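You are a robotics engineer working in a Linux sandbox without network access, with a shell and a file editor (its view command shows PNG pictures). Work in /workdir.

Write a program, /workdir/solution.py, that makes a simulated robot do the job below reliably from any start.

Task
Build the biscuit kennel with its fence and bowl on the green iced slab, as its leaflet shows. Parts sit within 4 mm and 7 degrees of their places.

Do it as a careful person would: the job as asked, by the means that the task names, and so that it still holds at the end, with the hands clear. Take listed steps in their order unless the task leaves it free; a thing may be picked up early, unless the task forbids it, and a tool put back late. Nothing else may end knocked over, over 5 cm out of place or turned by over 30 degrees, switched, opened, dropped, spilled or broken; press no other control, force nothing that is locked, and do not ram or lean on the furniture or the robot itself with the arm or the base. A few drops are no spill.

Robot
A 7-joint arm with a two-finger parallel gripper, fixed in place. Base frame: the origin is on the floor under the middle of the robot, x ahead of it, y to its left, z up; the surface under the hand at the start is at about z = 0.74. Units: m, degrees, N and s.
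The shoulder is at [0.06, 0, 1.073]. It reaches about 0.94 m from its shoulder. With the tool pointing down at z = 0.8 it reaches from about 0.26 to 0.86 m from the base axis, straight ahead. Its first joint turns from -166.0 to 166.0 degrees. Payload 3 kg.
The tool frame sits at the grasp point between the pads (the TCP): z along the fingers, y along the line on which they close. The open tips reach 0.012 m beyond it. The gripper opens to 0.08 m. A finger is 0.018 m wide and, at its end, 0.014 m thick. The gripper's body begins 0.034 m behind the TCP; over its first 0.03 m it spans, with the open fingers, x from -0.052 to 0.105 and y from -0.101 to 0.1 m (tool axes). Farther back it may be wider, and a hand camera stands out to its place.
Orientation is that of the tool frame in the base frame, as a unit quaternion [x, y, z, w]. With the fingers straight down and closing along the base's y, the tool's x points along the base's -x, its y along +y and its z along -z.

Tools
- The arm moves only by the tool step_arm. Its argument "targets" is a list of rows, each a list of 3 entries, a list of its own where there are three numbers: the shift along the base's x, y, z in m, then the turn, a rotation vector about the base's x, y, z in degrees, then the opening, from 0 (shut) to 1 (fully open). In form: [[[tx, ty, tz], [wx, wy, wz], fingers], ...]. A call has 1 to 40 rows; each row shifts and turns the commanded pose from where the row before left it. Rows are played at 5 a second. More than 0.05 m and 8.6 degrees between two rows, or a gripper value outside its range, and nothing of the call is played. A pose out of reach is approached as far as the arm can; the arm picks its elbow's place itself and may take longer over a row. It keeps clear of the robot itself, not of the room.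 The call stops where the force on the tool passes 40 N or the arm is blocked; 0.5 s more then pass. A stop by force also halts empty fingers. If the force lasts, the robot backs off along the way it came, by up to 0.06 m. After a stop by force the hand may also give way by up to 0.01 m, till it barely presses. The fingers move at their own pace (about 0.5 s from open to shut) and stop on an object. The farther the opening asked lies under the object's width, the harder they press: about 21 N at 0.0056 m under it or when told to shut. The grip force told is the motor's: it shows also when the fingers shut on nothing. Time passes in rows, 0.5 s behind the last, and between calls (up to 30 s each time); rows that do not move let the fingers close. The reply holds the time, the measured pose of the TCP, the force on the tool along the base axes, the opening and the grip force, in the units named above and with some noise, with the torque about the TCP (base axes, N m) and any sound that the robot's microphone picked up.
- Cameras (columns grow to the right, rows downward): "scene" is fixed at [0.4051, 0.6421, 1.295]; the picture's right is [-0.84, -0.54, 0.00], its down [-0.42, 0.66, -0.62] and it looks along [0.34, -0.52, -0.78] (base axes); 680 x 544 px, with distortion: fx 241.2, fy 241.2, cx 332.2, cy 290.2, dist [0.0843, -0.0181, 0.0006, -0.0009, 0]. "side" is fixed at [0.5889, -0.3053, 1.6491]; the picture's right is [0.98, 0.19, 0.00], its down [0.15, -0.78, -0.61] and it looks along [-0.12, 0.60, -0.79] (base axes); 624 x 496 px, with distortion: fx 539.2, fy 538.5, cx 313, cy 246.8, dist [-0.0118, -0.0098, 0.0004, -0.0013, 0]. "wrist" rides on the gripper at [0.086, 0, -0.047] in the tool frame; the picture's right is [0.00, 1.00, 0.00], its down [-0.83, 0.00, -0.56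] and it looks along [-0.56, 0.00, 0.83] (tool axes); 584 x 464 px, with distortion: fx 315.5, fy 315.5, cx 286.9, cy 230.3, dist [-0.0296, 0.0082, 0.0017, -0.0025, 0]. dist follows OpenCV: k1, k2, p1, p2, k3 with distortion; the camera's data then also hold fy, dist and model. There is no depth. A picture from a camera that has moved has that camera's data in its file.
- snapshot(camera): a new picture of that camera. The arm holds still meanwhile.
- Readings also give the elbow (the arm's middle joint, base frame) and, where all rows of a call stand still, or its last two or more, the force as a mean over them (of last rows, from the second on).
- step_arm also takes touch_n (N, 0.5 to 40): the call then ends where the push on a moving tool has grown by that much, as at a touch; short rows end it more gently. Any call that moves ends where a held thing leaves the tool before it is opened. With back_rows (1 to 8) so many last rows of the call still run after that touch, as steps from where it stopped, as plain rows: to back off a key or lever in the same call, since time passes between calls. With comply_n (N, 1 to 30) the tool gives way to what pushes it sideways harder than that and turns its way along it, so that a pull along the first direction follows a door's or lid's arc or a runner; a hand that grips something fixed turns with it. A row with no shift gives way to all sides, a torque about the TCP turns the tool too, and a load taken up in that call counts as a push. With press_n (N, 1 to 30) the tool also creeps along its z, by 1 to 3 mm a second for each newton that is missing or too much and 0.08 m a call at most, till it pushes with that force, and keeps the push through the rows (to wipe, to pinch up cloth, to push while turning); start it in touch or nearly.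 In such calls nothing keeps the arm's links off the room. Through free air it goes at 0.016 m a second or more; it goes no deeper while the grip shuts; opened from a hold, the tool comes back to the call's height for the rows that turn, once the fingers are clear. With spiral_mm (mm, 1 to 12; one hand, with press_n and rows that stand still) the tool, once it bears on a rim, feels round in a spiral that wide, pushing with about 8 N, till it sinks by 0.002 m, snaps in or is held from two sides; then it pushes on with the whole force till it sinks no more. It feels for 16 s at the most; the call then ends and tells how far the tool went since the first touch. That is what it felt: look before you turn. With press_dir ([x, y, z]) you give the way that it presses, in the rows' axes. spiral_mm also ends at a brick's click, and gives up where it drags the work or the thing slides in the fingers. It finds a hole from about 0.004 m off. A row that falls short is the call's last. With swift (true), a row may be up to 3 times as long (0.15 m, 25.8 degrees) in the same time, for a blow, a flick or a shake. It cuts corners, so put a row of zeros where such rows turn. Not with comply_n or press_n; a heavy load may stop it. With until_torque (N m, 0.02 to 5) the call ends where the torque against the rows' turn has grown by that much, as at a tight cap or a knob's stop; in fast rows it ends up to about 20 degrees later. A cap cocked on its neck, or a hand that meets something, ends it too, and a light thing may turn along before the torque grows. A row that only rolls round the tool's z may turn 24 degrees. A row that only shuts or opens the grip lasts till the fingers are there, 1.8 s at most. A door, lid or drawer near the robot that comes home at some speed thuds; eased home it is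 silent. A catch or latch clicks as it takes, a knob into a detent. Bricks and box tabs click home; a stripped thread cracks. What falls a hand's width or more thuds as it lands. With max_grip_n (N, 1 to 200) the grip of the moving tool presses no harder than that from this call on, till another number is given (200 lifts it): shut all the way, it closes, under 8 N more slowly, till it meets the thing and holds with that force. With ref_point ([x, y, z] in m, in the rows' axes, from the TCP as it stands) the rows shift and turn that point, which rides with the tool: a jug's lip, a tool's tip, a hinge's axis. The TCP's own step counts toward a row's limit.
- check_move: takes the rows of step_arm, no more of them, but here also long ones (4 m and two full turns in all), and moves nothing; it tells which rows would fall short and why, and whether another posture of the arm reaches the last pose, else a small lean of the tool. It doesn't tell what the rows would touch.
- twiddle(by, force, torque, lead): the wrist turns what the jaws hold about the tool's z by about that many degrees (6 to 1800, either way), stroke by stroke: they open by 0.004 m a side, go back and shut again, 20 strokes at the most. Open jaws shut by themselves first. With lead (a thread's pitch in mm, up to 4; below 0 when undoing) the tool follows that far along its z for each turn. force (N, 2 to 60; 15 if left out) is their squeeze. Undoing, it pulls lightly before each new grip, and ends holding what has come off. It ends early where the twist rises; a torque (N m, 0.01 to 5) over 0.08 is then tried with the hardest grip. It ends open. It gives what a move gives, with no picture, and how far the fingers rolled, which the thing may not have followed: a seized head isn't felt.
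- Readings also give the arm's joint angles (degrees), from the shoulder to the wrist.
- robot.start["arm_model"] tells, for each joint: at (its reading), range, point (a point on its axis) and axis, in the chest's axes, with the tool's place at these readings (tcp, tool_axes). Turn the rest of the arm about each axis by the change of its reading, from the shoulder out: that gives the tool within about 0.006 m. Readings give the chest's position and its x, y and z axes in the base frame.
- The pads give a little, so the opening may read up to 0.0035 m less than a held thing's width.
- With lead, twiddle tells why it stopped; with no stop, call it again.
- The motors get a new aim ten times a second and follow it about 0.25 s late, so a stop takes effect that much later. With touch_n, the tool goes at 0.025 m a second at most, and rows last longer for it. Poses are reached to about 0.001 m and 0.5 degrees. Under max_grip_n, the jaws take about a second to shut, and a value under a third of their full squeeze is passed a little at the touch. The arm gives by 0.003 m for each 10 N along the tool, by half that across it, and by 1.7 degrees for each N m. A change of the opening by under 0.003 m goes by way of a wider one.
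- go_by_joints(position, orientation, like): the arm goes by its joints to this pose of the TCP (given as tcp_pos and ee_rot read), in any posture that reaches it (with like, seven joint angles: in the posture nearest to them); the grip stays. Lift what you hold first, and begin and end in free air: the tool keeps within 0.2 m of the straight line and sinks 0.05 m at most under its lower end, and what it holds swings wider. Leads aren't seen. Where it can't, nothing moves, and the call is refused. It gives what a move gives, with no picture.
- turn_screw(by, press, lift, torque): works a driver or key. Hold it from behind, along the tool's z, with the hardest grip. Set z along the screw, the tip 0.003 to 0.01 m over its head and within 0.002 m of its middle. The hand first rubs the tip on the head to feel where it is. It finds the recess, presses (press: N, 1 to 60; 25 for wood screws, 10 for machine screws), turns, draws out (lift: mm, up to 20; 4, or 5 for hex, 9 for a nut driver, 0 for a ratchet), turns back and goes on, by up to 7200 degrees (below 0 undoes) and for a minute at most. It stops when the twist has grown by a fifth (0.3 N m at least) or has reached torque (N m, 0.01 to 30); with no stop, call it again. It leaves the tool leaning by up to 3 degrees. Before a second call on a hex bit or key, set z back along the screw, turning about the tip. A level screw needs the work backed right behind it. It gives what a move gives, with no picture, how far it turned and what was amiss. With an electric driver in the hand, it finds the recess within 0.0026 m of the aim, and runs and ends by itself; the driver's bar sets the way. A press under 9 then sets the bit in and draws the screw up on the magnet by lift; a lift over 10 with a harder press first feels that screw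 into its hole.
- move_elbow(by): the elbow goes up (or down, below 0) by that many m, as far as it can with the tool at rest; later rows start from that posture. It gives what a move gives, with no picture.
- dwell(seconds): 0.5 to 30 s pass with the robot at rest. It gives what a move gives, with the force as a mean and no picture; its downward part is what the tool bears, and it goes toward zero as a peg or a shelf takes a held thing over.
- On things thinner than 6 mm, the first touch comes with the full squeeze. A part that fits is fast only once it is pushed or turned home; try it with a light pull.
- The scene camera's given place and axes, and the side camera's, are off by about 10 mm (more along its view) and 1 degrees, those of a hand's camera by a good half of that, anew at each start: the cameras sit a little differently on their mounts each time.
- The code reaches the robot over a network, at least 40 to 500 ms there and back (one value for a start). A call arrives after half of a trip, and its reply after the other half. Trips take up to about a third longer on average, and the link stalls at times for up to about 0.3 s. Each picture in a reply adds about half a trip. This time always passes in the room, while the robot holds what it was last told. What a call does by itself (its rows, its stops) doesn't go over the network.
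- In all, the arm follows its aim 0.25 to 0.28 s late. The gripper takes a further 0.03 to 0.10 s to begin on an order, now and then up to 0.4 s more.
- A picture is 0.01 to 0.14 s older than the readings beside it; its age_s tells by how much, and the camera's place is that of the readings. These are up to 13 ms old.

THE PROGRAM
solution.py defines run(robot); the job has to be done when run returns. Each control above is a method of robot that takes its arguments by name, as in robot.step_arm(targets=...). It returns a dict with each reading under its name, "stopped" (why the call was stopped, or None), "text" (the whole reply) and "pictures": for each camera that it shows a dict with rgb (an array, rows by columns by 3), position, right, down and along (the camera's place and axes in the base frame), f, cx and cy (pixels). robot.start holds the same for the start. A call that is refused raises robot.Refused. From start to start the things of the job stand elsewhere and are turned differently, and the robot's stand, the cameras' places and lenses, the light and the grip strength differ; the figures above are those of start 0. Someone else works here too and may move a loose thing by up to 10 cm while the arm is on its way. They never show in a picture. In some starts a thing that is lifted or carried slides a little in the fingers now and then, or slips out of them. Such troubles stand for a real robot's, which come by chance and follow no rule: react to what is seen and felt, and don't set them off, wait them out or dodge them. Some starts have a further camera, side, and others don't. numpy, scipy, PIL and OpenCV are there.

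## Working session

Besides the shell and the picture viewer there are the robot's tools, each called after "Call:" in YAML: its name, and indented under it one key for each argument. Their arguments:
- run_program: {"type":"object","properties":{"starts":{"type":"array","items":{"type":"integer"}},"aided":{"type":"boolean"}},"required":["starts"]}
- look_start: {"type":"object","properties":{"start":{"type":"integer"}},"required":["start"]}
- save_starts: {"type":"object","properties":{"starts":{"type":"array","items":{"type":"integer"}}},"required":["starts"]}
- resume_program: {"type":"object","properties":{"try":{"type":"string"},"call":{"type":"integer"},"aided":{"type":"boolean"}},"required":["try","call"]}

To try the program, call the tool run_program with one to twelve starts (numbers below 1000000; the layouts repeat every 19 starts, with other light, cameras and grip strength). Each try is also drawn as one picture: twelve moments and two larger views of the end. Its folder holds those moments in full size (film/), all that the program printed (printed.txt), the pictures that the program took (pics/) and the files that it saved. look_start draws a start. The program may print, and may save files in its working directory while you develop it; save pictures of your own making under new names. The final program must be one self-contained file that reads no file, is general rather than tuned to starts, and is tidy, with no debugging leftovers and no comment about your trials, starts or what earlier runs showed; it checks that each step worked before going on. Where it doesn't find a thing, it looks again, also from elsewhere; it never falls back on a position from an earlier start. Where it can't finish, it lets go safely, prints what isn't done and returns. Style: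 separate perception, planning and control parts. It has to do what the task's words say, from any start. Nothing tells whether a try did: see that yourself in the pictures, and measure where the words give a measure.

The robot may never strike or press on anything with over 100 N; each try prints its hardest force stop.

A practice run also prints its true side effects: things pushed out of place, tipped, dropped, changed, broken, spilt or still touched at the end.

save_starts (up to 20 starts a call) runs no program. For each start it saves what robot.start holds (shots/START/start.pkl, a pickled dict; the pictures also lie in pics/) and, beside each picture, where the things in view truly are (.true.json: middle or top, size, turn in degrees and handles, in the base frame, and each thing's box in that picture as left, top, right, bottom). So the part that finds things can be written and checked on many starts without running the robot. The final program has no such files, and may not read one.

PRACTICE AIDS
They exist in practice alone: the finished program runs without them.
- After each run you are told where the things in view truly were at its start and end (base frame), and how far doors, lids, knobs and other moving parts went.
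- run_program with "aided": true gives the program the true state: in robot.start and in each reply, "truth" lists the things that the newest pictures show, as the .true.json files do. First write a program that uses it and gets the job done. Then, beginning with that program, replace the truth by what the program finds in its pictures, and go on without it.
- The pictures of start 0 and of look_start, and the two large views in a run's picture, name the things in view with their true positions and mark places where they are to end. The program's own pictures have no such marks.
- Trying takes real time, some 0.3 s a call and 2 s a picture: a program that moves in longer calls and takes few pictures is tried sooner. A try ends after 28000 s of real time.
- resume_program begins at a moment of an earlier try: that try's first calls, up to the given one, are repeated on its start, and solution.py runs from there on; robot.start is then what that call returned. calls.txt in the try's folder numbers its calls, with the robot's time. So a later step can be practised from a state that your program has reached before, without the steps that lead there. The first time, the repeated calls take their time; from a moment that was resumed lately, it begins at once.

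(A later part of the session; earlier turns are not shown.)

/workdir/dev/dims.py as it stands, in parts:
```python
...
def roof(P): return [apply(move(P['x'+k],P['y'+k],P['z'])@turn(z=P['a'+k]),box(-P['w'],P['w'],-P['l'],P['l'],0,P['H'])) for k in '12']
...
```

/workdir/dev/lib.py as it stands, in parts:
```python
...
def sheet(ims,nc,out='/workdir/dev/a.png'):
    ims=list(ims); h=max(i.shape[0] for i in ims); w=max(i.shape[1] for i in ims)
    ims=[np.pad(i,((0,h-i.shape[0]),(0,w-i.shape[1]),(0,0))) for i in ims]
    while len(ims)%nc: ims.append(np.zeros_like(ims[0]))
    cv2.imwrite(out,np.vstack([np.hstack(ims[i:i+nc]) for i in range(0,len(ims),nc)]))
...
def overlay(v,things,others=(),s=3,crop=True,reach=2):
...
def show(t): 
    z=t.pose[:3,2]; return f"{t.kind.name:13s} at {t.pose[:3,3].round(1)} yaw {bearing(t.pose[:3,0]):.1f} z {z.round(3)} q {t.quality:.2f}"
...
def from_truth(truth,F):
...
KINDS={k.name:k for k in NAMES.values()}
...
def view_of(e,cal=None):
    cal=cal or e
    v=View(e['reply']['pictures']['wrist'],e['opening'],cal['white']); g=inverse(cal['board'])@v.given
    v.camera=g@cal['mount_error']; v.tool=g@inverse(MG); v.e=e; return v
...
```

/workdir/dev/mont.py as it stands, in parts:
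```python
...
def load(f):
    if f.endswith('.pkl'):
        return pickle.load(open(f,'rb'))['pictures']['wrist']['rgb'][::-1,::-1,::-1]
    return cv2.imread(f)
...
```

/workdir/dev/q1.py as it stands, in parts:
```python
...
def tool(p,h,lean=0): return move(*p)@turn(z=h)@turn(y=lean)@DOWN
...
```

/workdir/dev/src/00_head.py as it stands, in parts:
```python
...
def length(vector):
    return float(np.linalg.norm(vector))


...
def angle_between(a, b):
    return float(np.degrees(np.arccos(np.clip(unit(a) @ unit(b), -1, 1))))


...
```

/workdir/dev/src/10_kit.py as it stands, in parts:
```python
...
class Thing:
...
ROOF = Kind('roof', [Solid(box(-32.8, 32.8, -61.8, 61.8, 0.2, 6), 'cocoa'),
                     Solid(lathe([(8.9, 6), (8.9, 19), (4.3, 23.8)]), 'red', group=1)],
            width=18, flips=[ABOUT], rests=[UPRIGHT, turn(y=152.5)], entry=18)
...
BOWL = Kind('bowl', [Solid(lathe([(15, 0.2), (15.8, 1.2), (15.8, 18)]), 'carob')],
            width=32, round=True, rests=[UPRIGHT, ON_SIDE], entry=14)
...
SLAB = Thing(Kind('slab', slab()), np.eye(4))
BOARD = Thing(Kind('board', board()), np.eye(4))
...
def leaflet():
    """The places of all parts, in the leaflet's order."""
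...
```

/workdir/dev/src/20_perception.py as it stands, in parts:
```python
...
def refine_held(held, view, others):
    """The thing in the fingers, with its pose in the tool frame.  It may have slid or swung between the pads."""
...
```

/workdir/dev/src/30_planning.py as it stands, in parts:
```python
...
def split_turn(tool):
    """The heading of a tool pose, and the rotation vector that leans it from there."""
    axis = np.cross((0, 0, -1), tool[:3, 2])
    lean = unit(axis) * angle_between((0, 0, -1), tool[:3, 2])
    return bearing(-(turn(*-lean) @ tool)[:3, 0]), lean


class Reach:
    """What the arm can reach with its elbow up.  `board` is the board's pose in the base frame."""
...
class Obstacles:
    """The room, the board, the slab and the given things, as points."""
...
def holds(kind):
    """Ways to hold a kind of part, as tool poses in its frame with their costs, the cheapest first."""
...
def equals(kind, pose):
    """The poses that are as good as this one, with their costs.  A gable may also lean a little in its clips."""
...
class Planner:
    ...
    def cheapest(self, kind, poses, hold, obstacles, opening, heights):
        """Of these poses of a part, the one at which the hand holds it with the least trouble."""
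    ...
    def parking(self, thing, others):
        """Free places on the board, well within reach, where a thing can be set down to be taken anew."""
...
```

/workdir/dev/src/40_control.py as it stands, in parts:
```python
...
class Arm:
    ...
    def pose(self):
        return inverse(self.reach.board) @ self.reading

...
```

```bash
cd /workdir; ls -la --time-style=full-iso runs/009_start38 | head; ls runs/009_start38/pics | wc -l;  sed -E 's/([0-9]\.[0-9])[0-9]{5,}/\1/g' runs/009_start38/printed.txt | cut -c1-170 | sed -n 91,175p
```

```text
total 288040
drwxr-xr-x  4 agent agent      4096 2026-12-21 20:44:21.004327767 +0000 .
drwxr-xr-x 21 agent agent      4096 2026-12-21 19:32:48.660179834 +0000 ..
-rw-r--r--  1 agent agent     27405 1970-01-01 00:00:00.000000000 +0000 calls.txt
drwxr-xr-x  2 agent agent      4096 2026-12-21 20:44:20.644327755 +0000 film
-rw-r--r--  1 agent agent   1576575 1970-01-01 00:00:00.000000000 +0000 film.png
drwxr-xr-x  2 agent agent     28672 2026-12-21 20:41:38.432452157 +0000 pics
-rw-r--r--  1 agent agent     23449 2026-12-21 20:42:33.324324056 +0000 printed.txt
-rw-r--r--  1 agent agent 293198199 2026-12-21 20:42:33.321988754 +0000 rec.pkl
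-rw-r--r--  1 agent agent     72089 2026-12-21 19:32:48.676061625 +0000 solution.py
700
     held [-2.5  0.1  1.8 -0.2 -3.2  0. ] 0.56
     down -0.4 [2.  3.1]
     examine bowl [65.  73.8 16. ] yaw -165.7 tilt 0.0 q 0.53 (2.8, 3.0)
     examine bowl [66.2 73.5 16.7] yaw -165.6 tilt 0.0 q 0.53 (3.8, 3.0)
   seated [2.6 0. ]
post 1: cost 3.7 from [ 103.5 -137.1   25.2] h 165 lean 8 post [ 322.   20. -107.] h 120 lean 8 post [260.  19. -47.]
     examine post [ 104.  -137.2   -0.1] yaw 0.4 tilt 0.0 q 0.45 (0.4, 0.0)
     examine post [ 104.3 -137.4    0.1] yaw 0.7 tilt 0.0 q 0.53 (0.7, 0.0)
     gripped 13.1 [ 0.4 -0.6  0.7] [-1.  -0.4  0.2 -0.  -0.2  0.1]
     held [ 1.9  0.7 -1.7 -0.  -1.7  0. ] 0.5
     touch (0, 0) 12.3 [-0.1  0.   1.9] [-0.6 -0.3 12.3  0.   0.  -0.1]
     held [ 0.  -0.  -0.1  0.  -0.1  0. ] 0.5
     down 12.3 [12.3  0.1]
     touch (0, 0) 12.5 [ 0.8 -0.1  0.5] [-0.1  0.1 12.5  0.1  0.  -0.2]
     held [-0.2  0.1  0.  -0.1 -0.2  0. ] 0.51
     down 12.6 [12.5  0.3]
     touch (0, 1.3) 12.3 [ 0.6 -0.  -0.2] [-0.4  0.1 12.3  0.3  0.2 -0.2]
     held [ 0.   0.  -0.  -0.1  0.   0. ] 0.51
     down 12.5 [12.5  0.3]
     touch (0, -1.3) 12.5 [ 0.8 -0.2  0.5] [-0.4  0.1 12.5  0.2  0.2 -0.1]
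     held [ 0.   0.   0.  -0.   0.2  0. ] 0.51
     down 12.5 [12.6  0.2]
     touch (1.3, 0) 12.2 [0.3 0.4 0.7] [ 0.2 -0.5 12.2  0.1 -0.3  0.4]
     held [ 0.1 -0.  -0.   0.   0.  -0. ] 0.5
     down 12.2 [12.3  0.4]
     touch (-1.3, 0) 12.6 [0.  0.4 0.9] [ 0.8  0.1 12.6  0.1  0.1 -0.1]
     held [-0.2  0.1  0.1 -0.1  0.1  0. ] 0.5
     down 12.7 [12.8  0.2]
     touch (1.7, 1.7) 12.7 [-0.3  0.  -1.2] [ 0.4  0.7 12.7 -0.1  0.1 -0.1]
     held [ 0.2 -0.   0.   0.1  0.3 -0. ] 0.49
     down 12.7 [13.   0.3]
     touch (-1.7, -1.7) 12.4 [-0.1  0.   0.9] [-0.7  0.1 12.4 -0.   0.   0.1]
     held [-0.2  0.  -0.1 -0.  -0.2  0. ] 0.54
     down 12.5 [12.8  0.2]
     touch (1.7, -1.7) 10.1 [ 0.8 -0.1  0.2] [ 0.3 -0.1 10.1  0.   0.1  0.1]
     held [ 0.1 -0.   0.   0.  -0.  -0. ] 0.53
     down 10.1 [10.4  0.1]
     touch (-1.7, 1.7) 12.5 [ 0.6 -0.6  1.4] [-0.2 -0.4 12.5 -0.  -0.  -0.1]
     held [-0.1  0.1 -0.  -0.1 -0.   0. ] 0.52
     down 12.6 [12.8  0.1]
     touch (0, 2.8) 12.4 [ 0.6  0.3 -0. ] [-0.6  0.7 12.4 -0.   0.1 -0.1]
     held [-0.  -0.  -0.  -0.  -0.1  0. ] 0.51
     down 12.4 [12.9  0.1]
     touch (0, -2.8) 10.4 [0.1 0.9 0.5] [ 1.2  0.4 10.4  0.   0.1 -0.1]
     held [ 0.  -0.1  0.1  0.1  0.1 -0. ] 0.53
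     down 10.4 [10.7  0.1]
     touch (2.8, 0) 11.8 [-0.6 -0.8  0.4] [-0.2  0.4 11.8 -0.   0.1 -0.1]
     held [ 0.1  0.   0.  -0.   0.2  0. ] 0.49
     down 11.8 [12.1  0.2]
     touch (-2.8, 0) 12.4 [1.3 0.4 0.2] [-0.1 -0.1 12.4  0.   0.1  0.1]
     held [-0.1  0.  -0.  -0.1 -0.   0. ] 0.51
     down 12.5 [12.8  0.2]
post 1: the post does not go in
post 1: cost 3.5 from [ 29.1 -12.9  55.4] h 120 lean 8 post [262.  20. -47.] h 120 lean 8 post [260.  19. -47.]
     examine post [ 24.5 -12.1  30.7] yaw 120.2 tilt 0.0 q 0.00 (4.6, 0.1)
post 1: the post is not where it was
post 1: cost 3.8 from [  52.  -176.1   16.2] h -165 lean 8 post [ 365.   18. -132.] h 120 lean 8 post [260.  19. -47.]
     examine post [  52.1 -176.2   -8.4] yaw 0.2 tilt 0.0 q 0.52 (0.3, 0.0)
     examine post [  52.5 -176.3   -8.3] yaw -0.0 tilt 0.0 q 0.61 (0.6, 0.0)
     gripped 12.8 [ 0.2 -0.8 -0.1] [-0.1  0.3 -0.2 -0.2 -0.2 -0.3]
     held [ 1.8 -0.1 -0.6 -0.3 -0.8  0. ] 0.66
     touch (0, 0) 11.5 [ 0.2 -0.2  0.3] [ 0.5 -0.  11.5  0.1  0.2  0. ]
     held [ 0.1  0.  -0.2 -0.  -0.6 -0. ] 0.65
     down 11.8 [11.8  0.8]
     touch (0, 0) 11.7 [0.2 0.2 0.5] [ 0.2 -0.3 11.7 -0.3 -0.2  0.1]
     held [ 0.4 -0.  -0.  -0.   0.6 -0. ] 0.64
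     down 11.6 [11.5  0.8]
     touch (0, 1.3) 12.7 [-0.8  0.5  1.4] [ 0.4  0.4 12.7 -0.  -0.1 -0.1]
     held [-0.1  0.1  0.  -0.1  0.1 -0. ] 0.66
     down 12.8 [12.9  0.2]
     touch (0, -1.3) 11.6 [ 0.4 -1.3  0.7] [ 0.1  0.1 11.6 -0.2 -0.  -0.1]
     held [ 0.2 -0.1 -0.   0.1  0.1 -0. ] 0.66
     down 11.7 [11.7  0.3]
     touch (1.3, 0) 11.8 [-0.3 -0.6 -0.3] [ 0.1 -0.1 11.8  0.3  0.  -0.1]
     held [ 0.1  0.   0.  -0.   0.2 -0. ] 0.65
     down 11.8 [11.9  0.1]
     touch (-1.3, 0) 12.3 [-1.6 -0.8  1. ] [-0.2  0.4 12.3 -0.1  0.4 -0.1]
     touch (-1.3, 0) 12.3 [-0.6 -0.5  0.8] [-0.2  0.3 12.3 -0.1  0.4 -0.1]
     held [-0.1  0.  -0.  -0.  -0.3  0. ] 0.68
     down 12.5 [12.5  0.6]
     touch (1.7, 1.7) 12.3 [ 1.5 -0.4  2.3] [-0.  -0.5 12.3 -0.2 -0.1 -0.1]
     touch (1.7, 1.7) 12.7 [ 1.3 -0.6  0.8] [-0.2 -0.3 12.7 -0.2 -0.1 -0.1]
     held [-0.1  0.   0.  -0.   0.2 -0. ] 0.65
     down 12.8 [12.9  0.4]
     touch (-1.7, -1.7) 12.1 [0.4 0.6 0.6] [-0.7  0.1 12.1  0.1  0.  -0.1]
```

```bash
cd /workdir/dev; cat >> lib.py <<'E'
def stream(run):
    with open(f'/workdir/runs/{run}/rec.pkl','rb') as f:
        while True:
            try: yield pickle.load(f)
            except EOFError: return
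def scene_of(e): return [BOARD,SLAB]+[Thing(KINDS[n],p) for n,p,_ in e['things']]
def truth_near(e,t):
    c=[x for x in from_truth(e['reply'].get('truth',[]),e['board']) if x.kind is t.kind]
    return min(c,key=lambda x:length(x.middle-t.middle)) if c else None
E
cat > t18.py <<'E'
from lib import *
ims=[]; last=None; keep=[]
for e in stream(sys.argv[1]):
    if e['call']=='snapshot' and 'regard_held' in e['tag']:
        first='lower' not in e['tag']; cnt=0 if first else cnt+1
        if cnt>1: continue
        keep.append(e)
        if len(keep)>24: break
pickle.dump(keep,open('/workdir/dev/held9.pkl','wb'))
for i,e in enumerate(keep):
        v=view_of(e); h=Thing(KINDS[e['held'][0]],e['held'][1]); s=refine_held(h,v,scene_of(e)); a=Thing(h.kind,v.tool@h.pose); b=Thing(h.kind,v.tool@s.pose); t=truth_near(e,b); R=v.tool[:3,:3]
        print(i,e['n'],h.kind.name,'prior-true',(a.middle-t.middle)@R,'fit-true',(b.middle-t.middle)@R,'tilt',t.tilt,round(angle_between(b.pose[:3,2],(0,0,1)),1))
        if i in (0,1,9,13,15,17): ims.append(overlay(v,[b],scene_of(e),s=2 if i<10 else 4,reach=1.5))
sheet(ims,3)
E
python t18.py 009_start38
```

```text
0 93 closed gable prior-true [ 0.01 -1.06 -0.33] fit-true [-0.22 -1.07  0.55] tilt 0 0.5
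1 100 closed gable prior-true [-0.39  0.15  0.92] fit-true [-1.06  0.13  0.3 ] tilt 0 1.4
2 118 doorway gable prior-true [-0.24 -1.32 -0.36] fit-true [-0.05 -0.46 -0.66] tilt 0 0.6
3 125 doorway gable prior-true [ 0.42 -0.68 -0.6 ] fit-true [-0.1  -0.69 -1.74] tilt 1 1.9
4 162 side wall prior-true [ 0.2  -0.52 -0.74] fit-true [-0.53  0.12 -0.14] tilt 0 0.1
5 169 side wall prior-true [-1.22  0.11  0.1 ] fit-true [-0.87  0.29  0.77] tilt 0 1.0
6 186 side wall prior-true [-0.78 -0.04 -0.16] fit-true [-1.02  0.31 -0.3 ] tilt 0 0.4
7 194 side wall prior-true [-0.85 -0.06 -0.18] fit-true [-0.73 -0.08 -0.02] tilt 0 0.3
8 212 roof prior-true [-0.88  0.33 -0.44] fit-true [-1.31  0.92  1.95] tilt 35 33.9
9 219 roof prior-true [-1.02  0.2   1.48] fit-true [-0.57 -0.46  0.28] tilt 36 35.5
10 243 ridge stick prior-true [-1.87  0.05  0.01] fit-true [ 0.58 -0.08 -2.15] tilt 90 89.8
11 249 ridge stick prior-true [-0.35  0.03 -2.56] fit-true [-0.38 -0.12 -0.14] tilt 90 92.1
12 571 bowl prior-true [ 1.36 -0.   -0.81] fit-true [ 0.56  0.38 -0.29] tilt 0 0.5
13 578 bowl prior-true [-0.45 -0.13  0.64] fit-true [-2.22 -0.15  2.28] tilt 1 3.2
14 595 post prior-true [ 0.09 -0.62 -0.21] fit-true [ 2.87 -0.   -2.04] tilt 0 1.4
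15 603 post prior-true [ 2.89 -0.22 -1.98] fit-true [ 3.05 -0.29 -2.17] tilt 2 0.1
16 749 post prior-true [-0.43  0.58 -1.1 ] fit-true [ 1.84  0.32 -1.83] tilt 0 0.7
17 758 post prior-true [ 1.69 -0.4  -2.37] fit-true [ 2.19 -0.46 -2.67] tilt 1 0.8
18 899 post prior-true [ 0.27  0.41 -0.78] fit-true [ 2.64  0.51 -1.8 ] tilt 0 1.5
19 905 post prior-true [ 3.09  0.14 -2.28] fit-true [ 3.13  0.11 -2.48] tilt 2 0.4
20 1063 post prior-true [-0.65 -0.43 -1.25] fit-true [ 2.15  0.14 -2.29] tilt 0 1.0
21 1069 post prior-true [ 2.64 -0.37 -2.03] fit-true [ 2.1  -0.34 -1.72] tilt 1 1.0
22 1118 rail prior-true [ 0.55  0.32 -0.76] fit-true [-0.39  0.41  0.67] tilt 0 0.5
23 1124 rail prior-true [-1.29  0.31  0.75] fit-true [-1.    0.2   0.37] tilt 0 0.7
24 1144 rail prior-true [-0.14  0.98  0.01] fit-true [-1.05  0.65  0.98] tilt 1 0.2
```

View /workdir/dev/a.png

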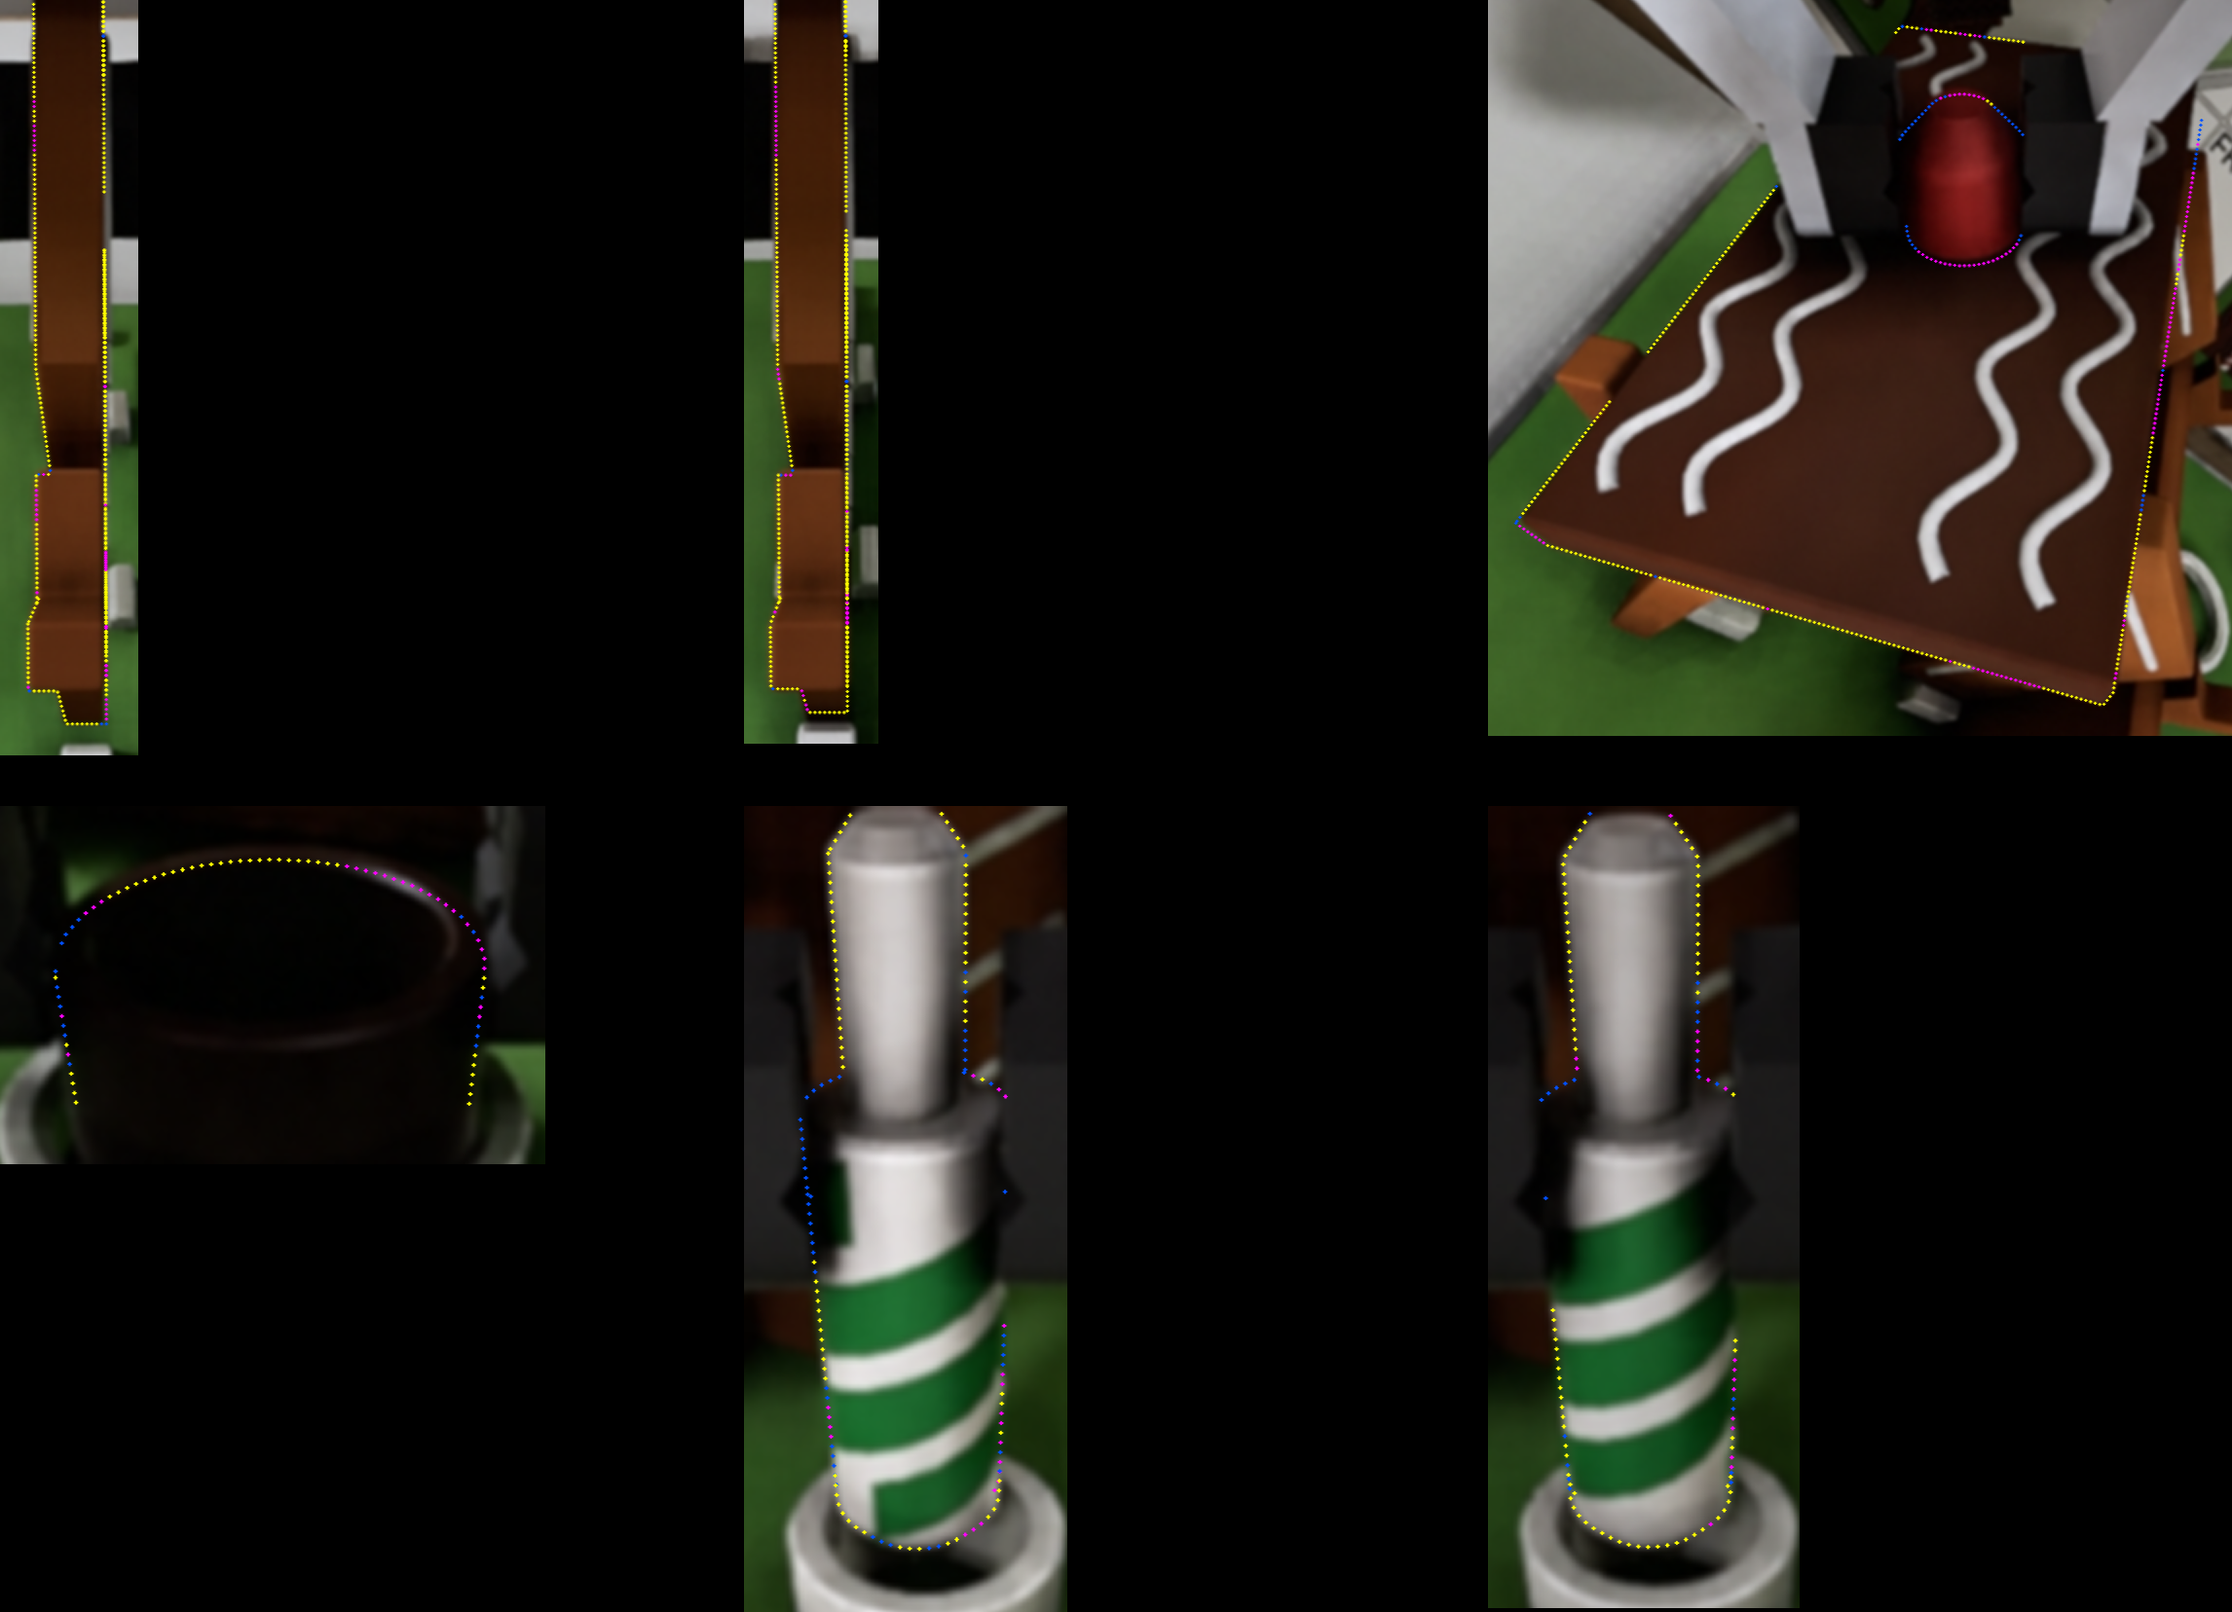

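```bash
cd /workdir/dev; cat > t19.py <<'E'
from lib import *
ims=[]; st=None
for e in stream('009_start38'):
    if st is None: st=e['reply']; continue
    if e['n']==226: roof=e
    if e['call']=='snapshot' and 'examine' in e['tag'] and 'search' not in e['tag'] and (215<e['n']<226 or 570<e['n']<594):
        v=view_of(e); k=BOWL if e['n']>500 else ROOF; seat=[s for s in leaflet() if s.kind is k][0]
        if e['n']>587: continue
        ims.append(overlay(v,[Thing(k,seat.pose)],[x for x in scene_of(e) if length(x.pose[:3,3]-seat.pose[:3,3])>8],s=5 if k is BOWL else 2,reach=2))
    if e['n']>600: break
sheet(ims,4)
R=Reach(st); R.board=roof['board']; P=Planner(R); th=scene_of(roof)[2:]; t=[x for x in th if x.kind is ROOF and x.pose[0,3]>300][0]; oth=[x for x in th if x is not t]
print(show(t),R.shoulder); seat=leaflet()[5]
around=Obstacles(th); goal=Obstacles(oth+[Thing(ROOF,seat.pose)]); n=0
for c,h in holds(ROOF):
    a=P.cheapest(ROOF,equals(ROOF,t.pose),h,around,lambda _:32,(0,20))[0]; b=P.cheapest(ROOF,equals(ROOF,seat.pose),h,goal,lambda _:27,(0,18))[0]
    if a<99 or b<99 and n<12: n+=1; print(round(c,1),np.round(split_turn(h)[0]),np.round(split_turn(h)[1]),round(a,1),round(b,1),end=' | ')
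print(len(P.parking(t,oth)))
E
python t19.py | cut -c1-3000
```

```text
roof          at [333.7  84.7  18.5] yaw 89.9 z [ 0.01 -0.42 -0.91] q 1.00 [-105.73 -557.83  323.82]
0.0 -0.0 [0. 0. 0.] inf 2.3 | 0.0 15.0 [0. 0. 0.] inf 2.3 | 0.0 30.0 [0. 0. 0.] inf 2.3 | 0.0 45.0 [0. 0. 0.] inf 2.2 | 0.0 60.0 [0. 0. 0.] inf 2.2 | 0.0 75.0 [0. 0. 0.] inf 2.2 | 0.0 90.0 [0. 0. 0.] inf 2.1 | 0.0 105.0 [0. 0. 0.] inf 2.1 | 0.0 120.0 [0. 0. 0.] inf 2.2 | 0.0 135.0 [0. 0. 0.] inf 2.2 | 0.0 150.0 [0. 0. 0.] inf 2.3 | 0.0 165.0 [0. 0. 0.] inf 2.3 | 12
```

View /workdir/dev/a.png

```text
read_image /workdir/dev/a.png failed: ret.returncode=1, ret.stderr=b'convert: the picture is 11680x4640 pixels; each side may be at most 4096\n'
```

```bash
cd /workdir/dev; cat > t19.py <<'E'
from lib import *
ims=[]; sh=[]
for e in stream('009_start38'):
    if e['call']=='start': continue
    if e['call']=='snapshot' and e['n']<80: sh.append(e)
    if e['call']=='snapshot' and 'examine' in e['tag'] and 'pick' not in e['tag'] and 570<e['n']<594:
        v=view_of(e); k=BOWL; seat=[s for s in leaflet() if s.kind is k][0]
        ims.append(overlay(v,[Thing(k,seat.pose)],[x for x in scene_of(e) if length(x.pose[:3,3]-seat.pose[:3,3])>8],s=5,reach=2)[:800,:800])
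        ims.append((ims[-1]/255.)**.5*255)
    if e['n']>600: break
sheet([i.astype(np.uint8) for i in ims],4)
print([ (e['n'],e['tag'][2]) for e in sh][-20:])
E
python t19.py | cut -c1-3000
```

```text
[(40, 'look_over_table'), (42, 'look_over_table'), (44, 'look_over_table'), (46, 'look_over_table'), (48, 'look_over_table'), (50, 'look_over_table'), (52, 'look_over_table'), (54, 'look_over_table'), (56, 'look_over_table'), (58, 'look_over_table'), (60, 'look_over_table'), (62, 'look_over_table'), (64, 'look_over_table'), (66, 'look_over_table'), (68, 'look_over_table'), (70, 'look_over_table'), (72, 'look_over_table'), (74, 'look_over_table'), (76, 'look_over_table'), (78, 'look_over_table')]
```

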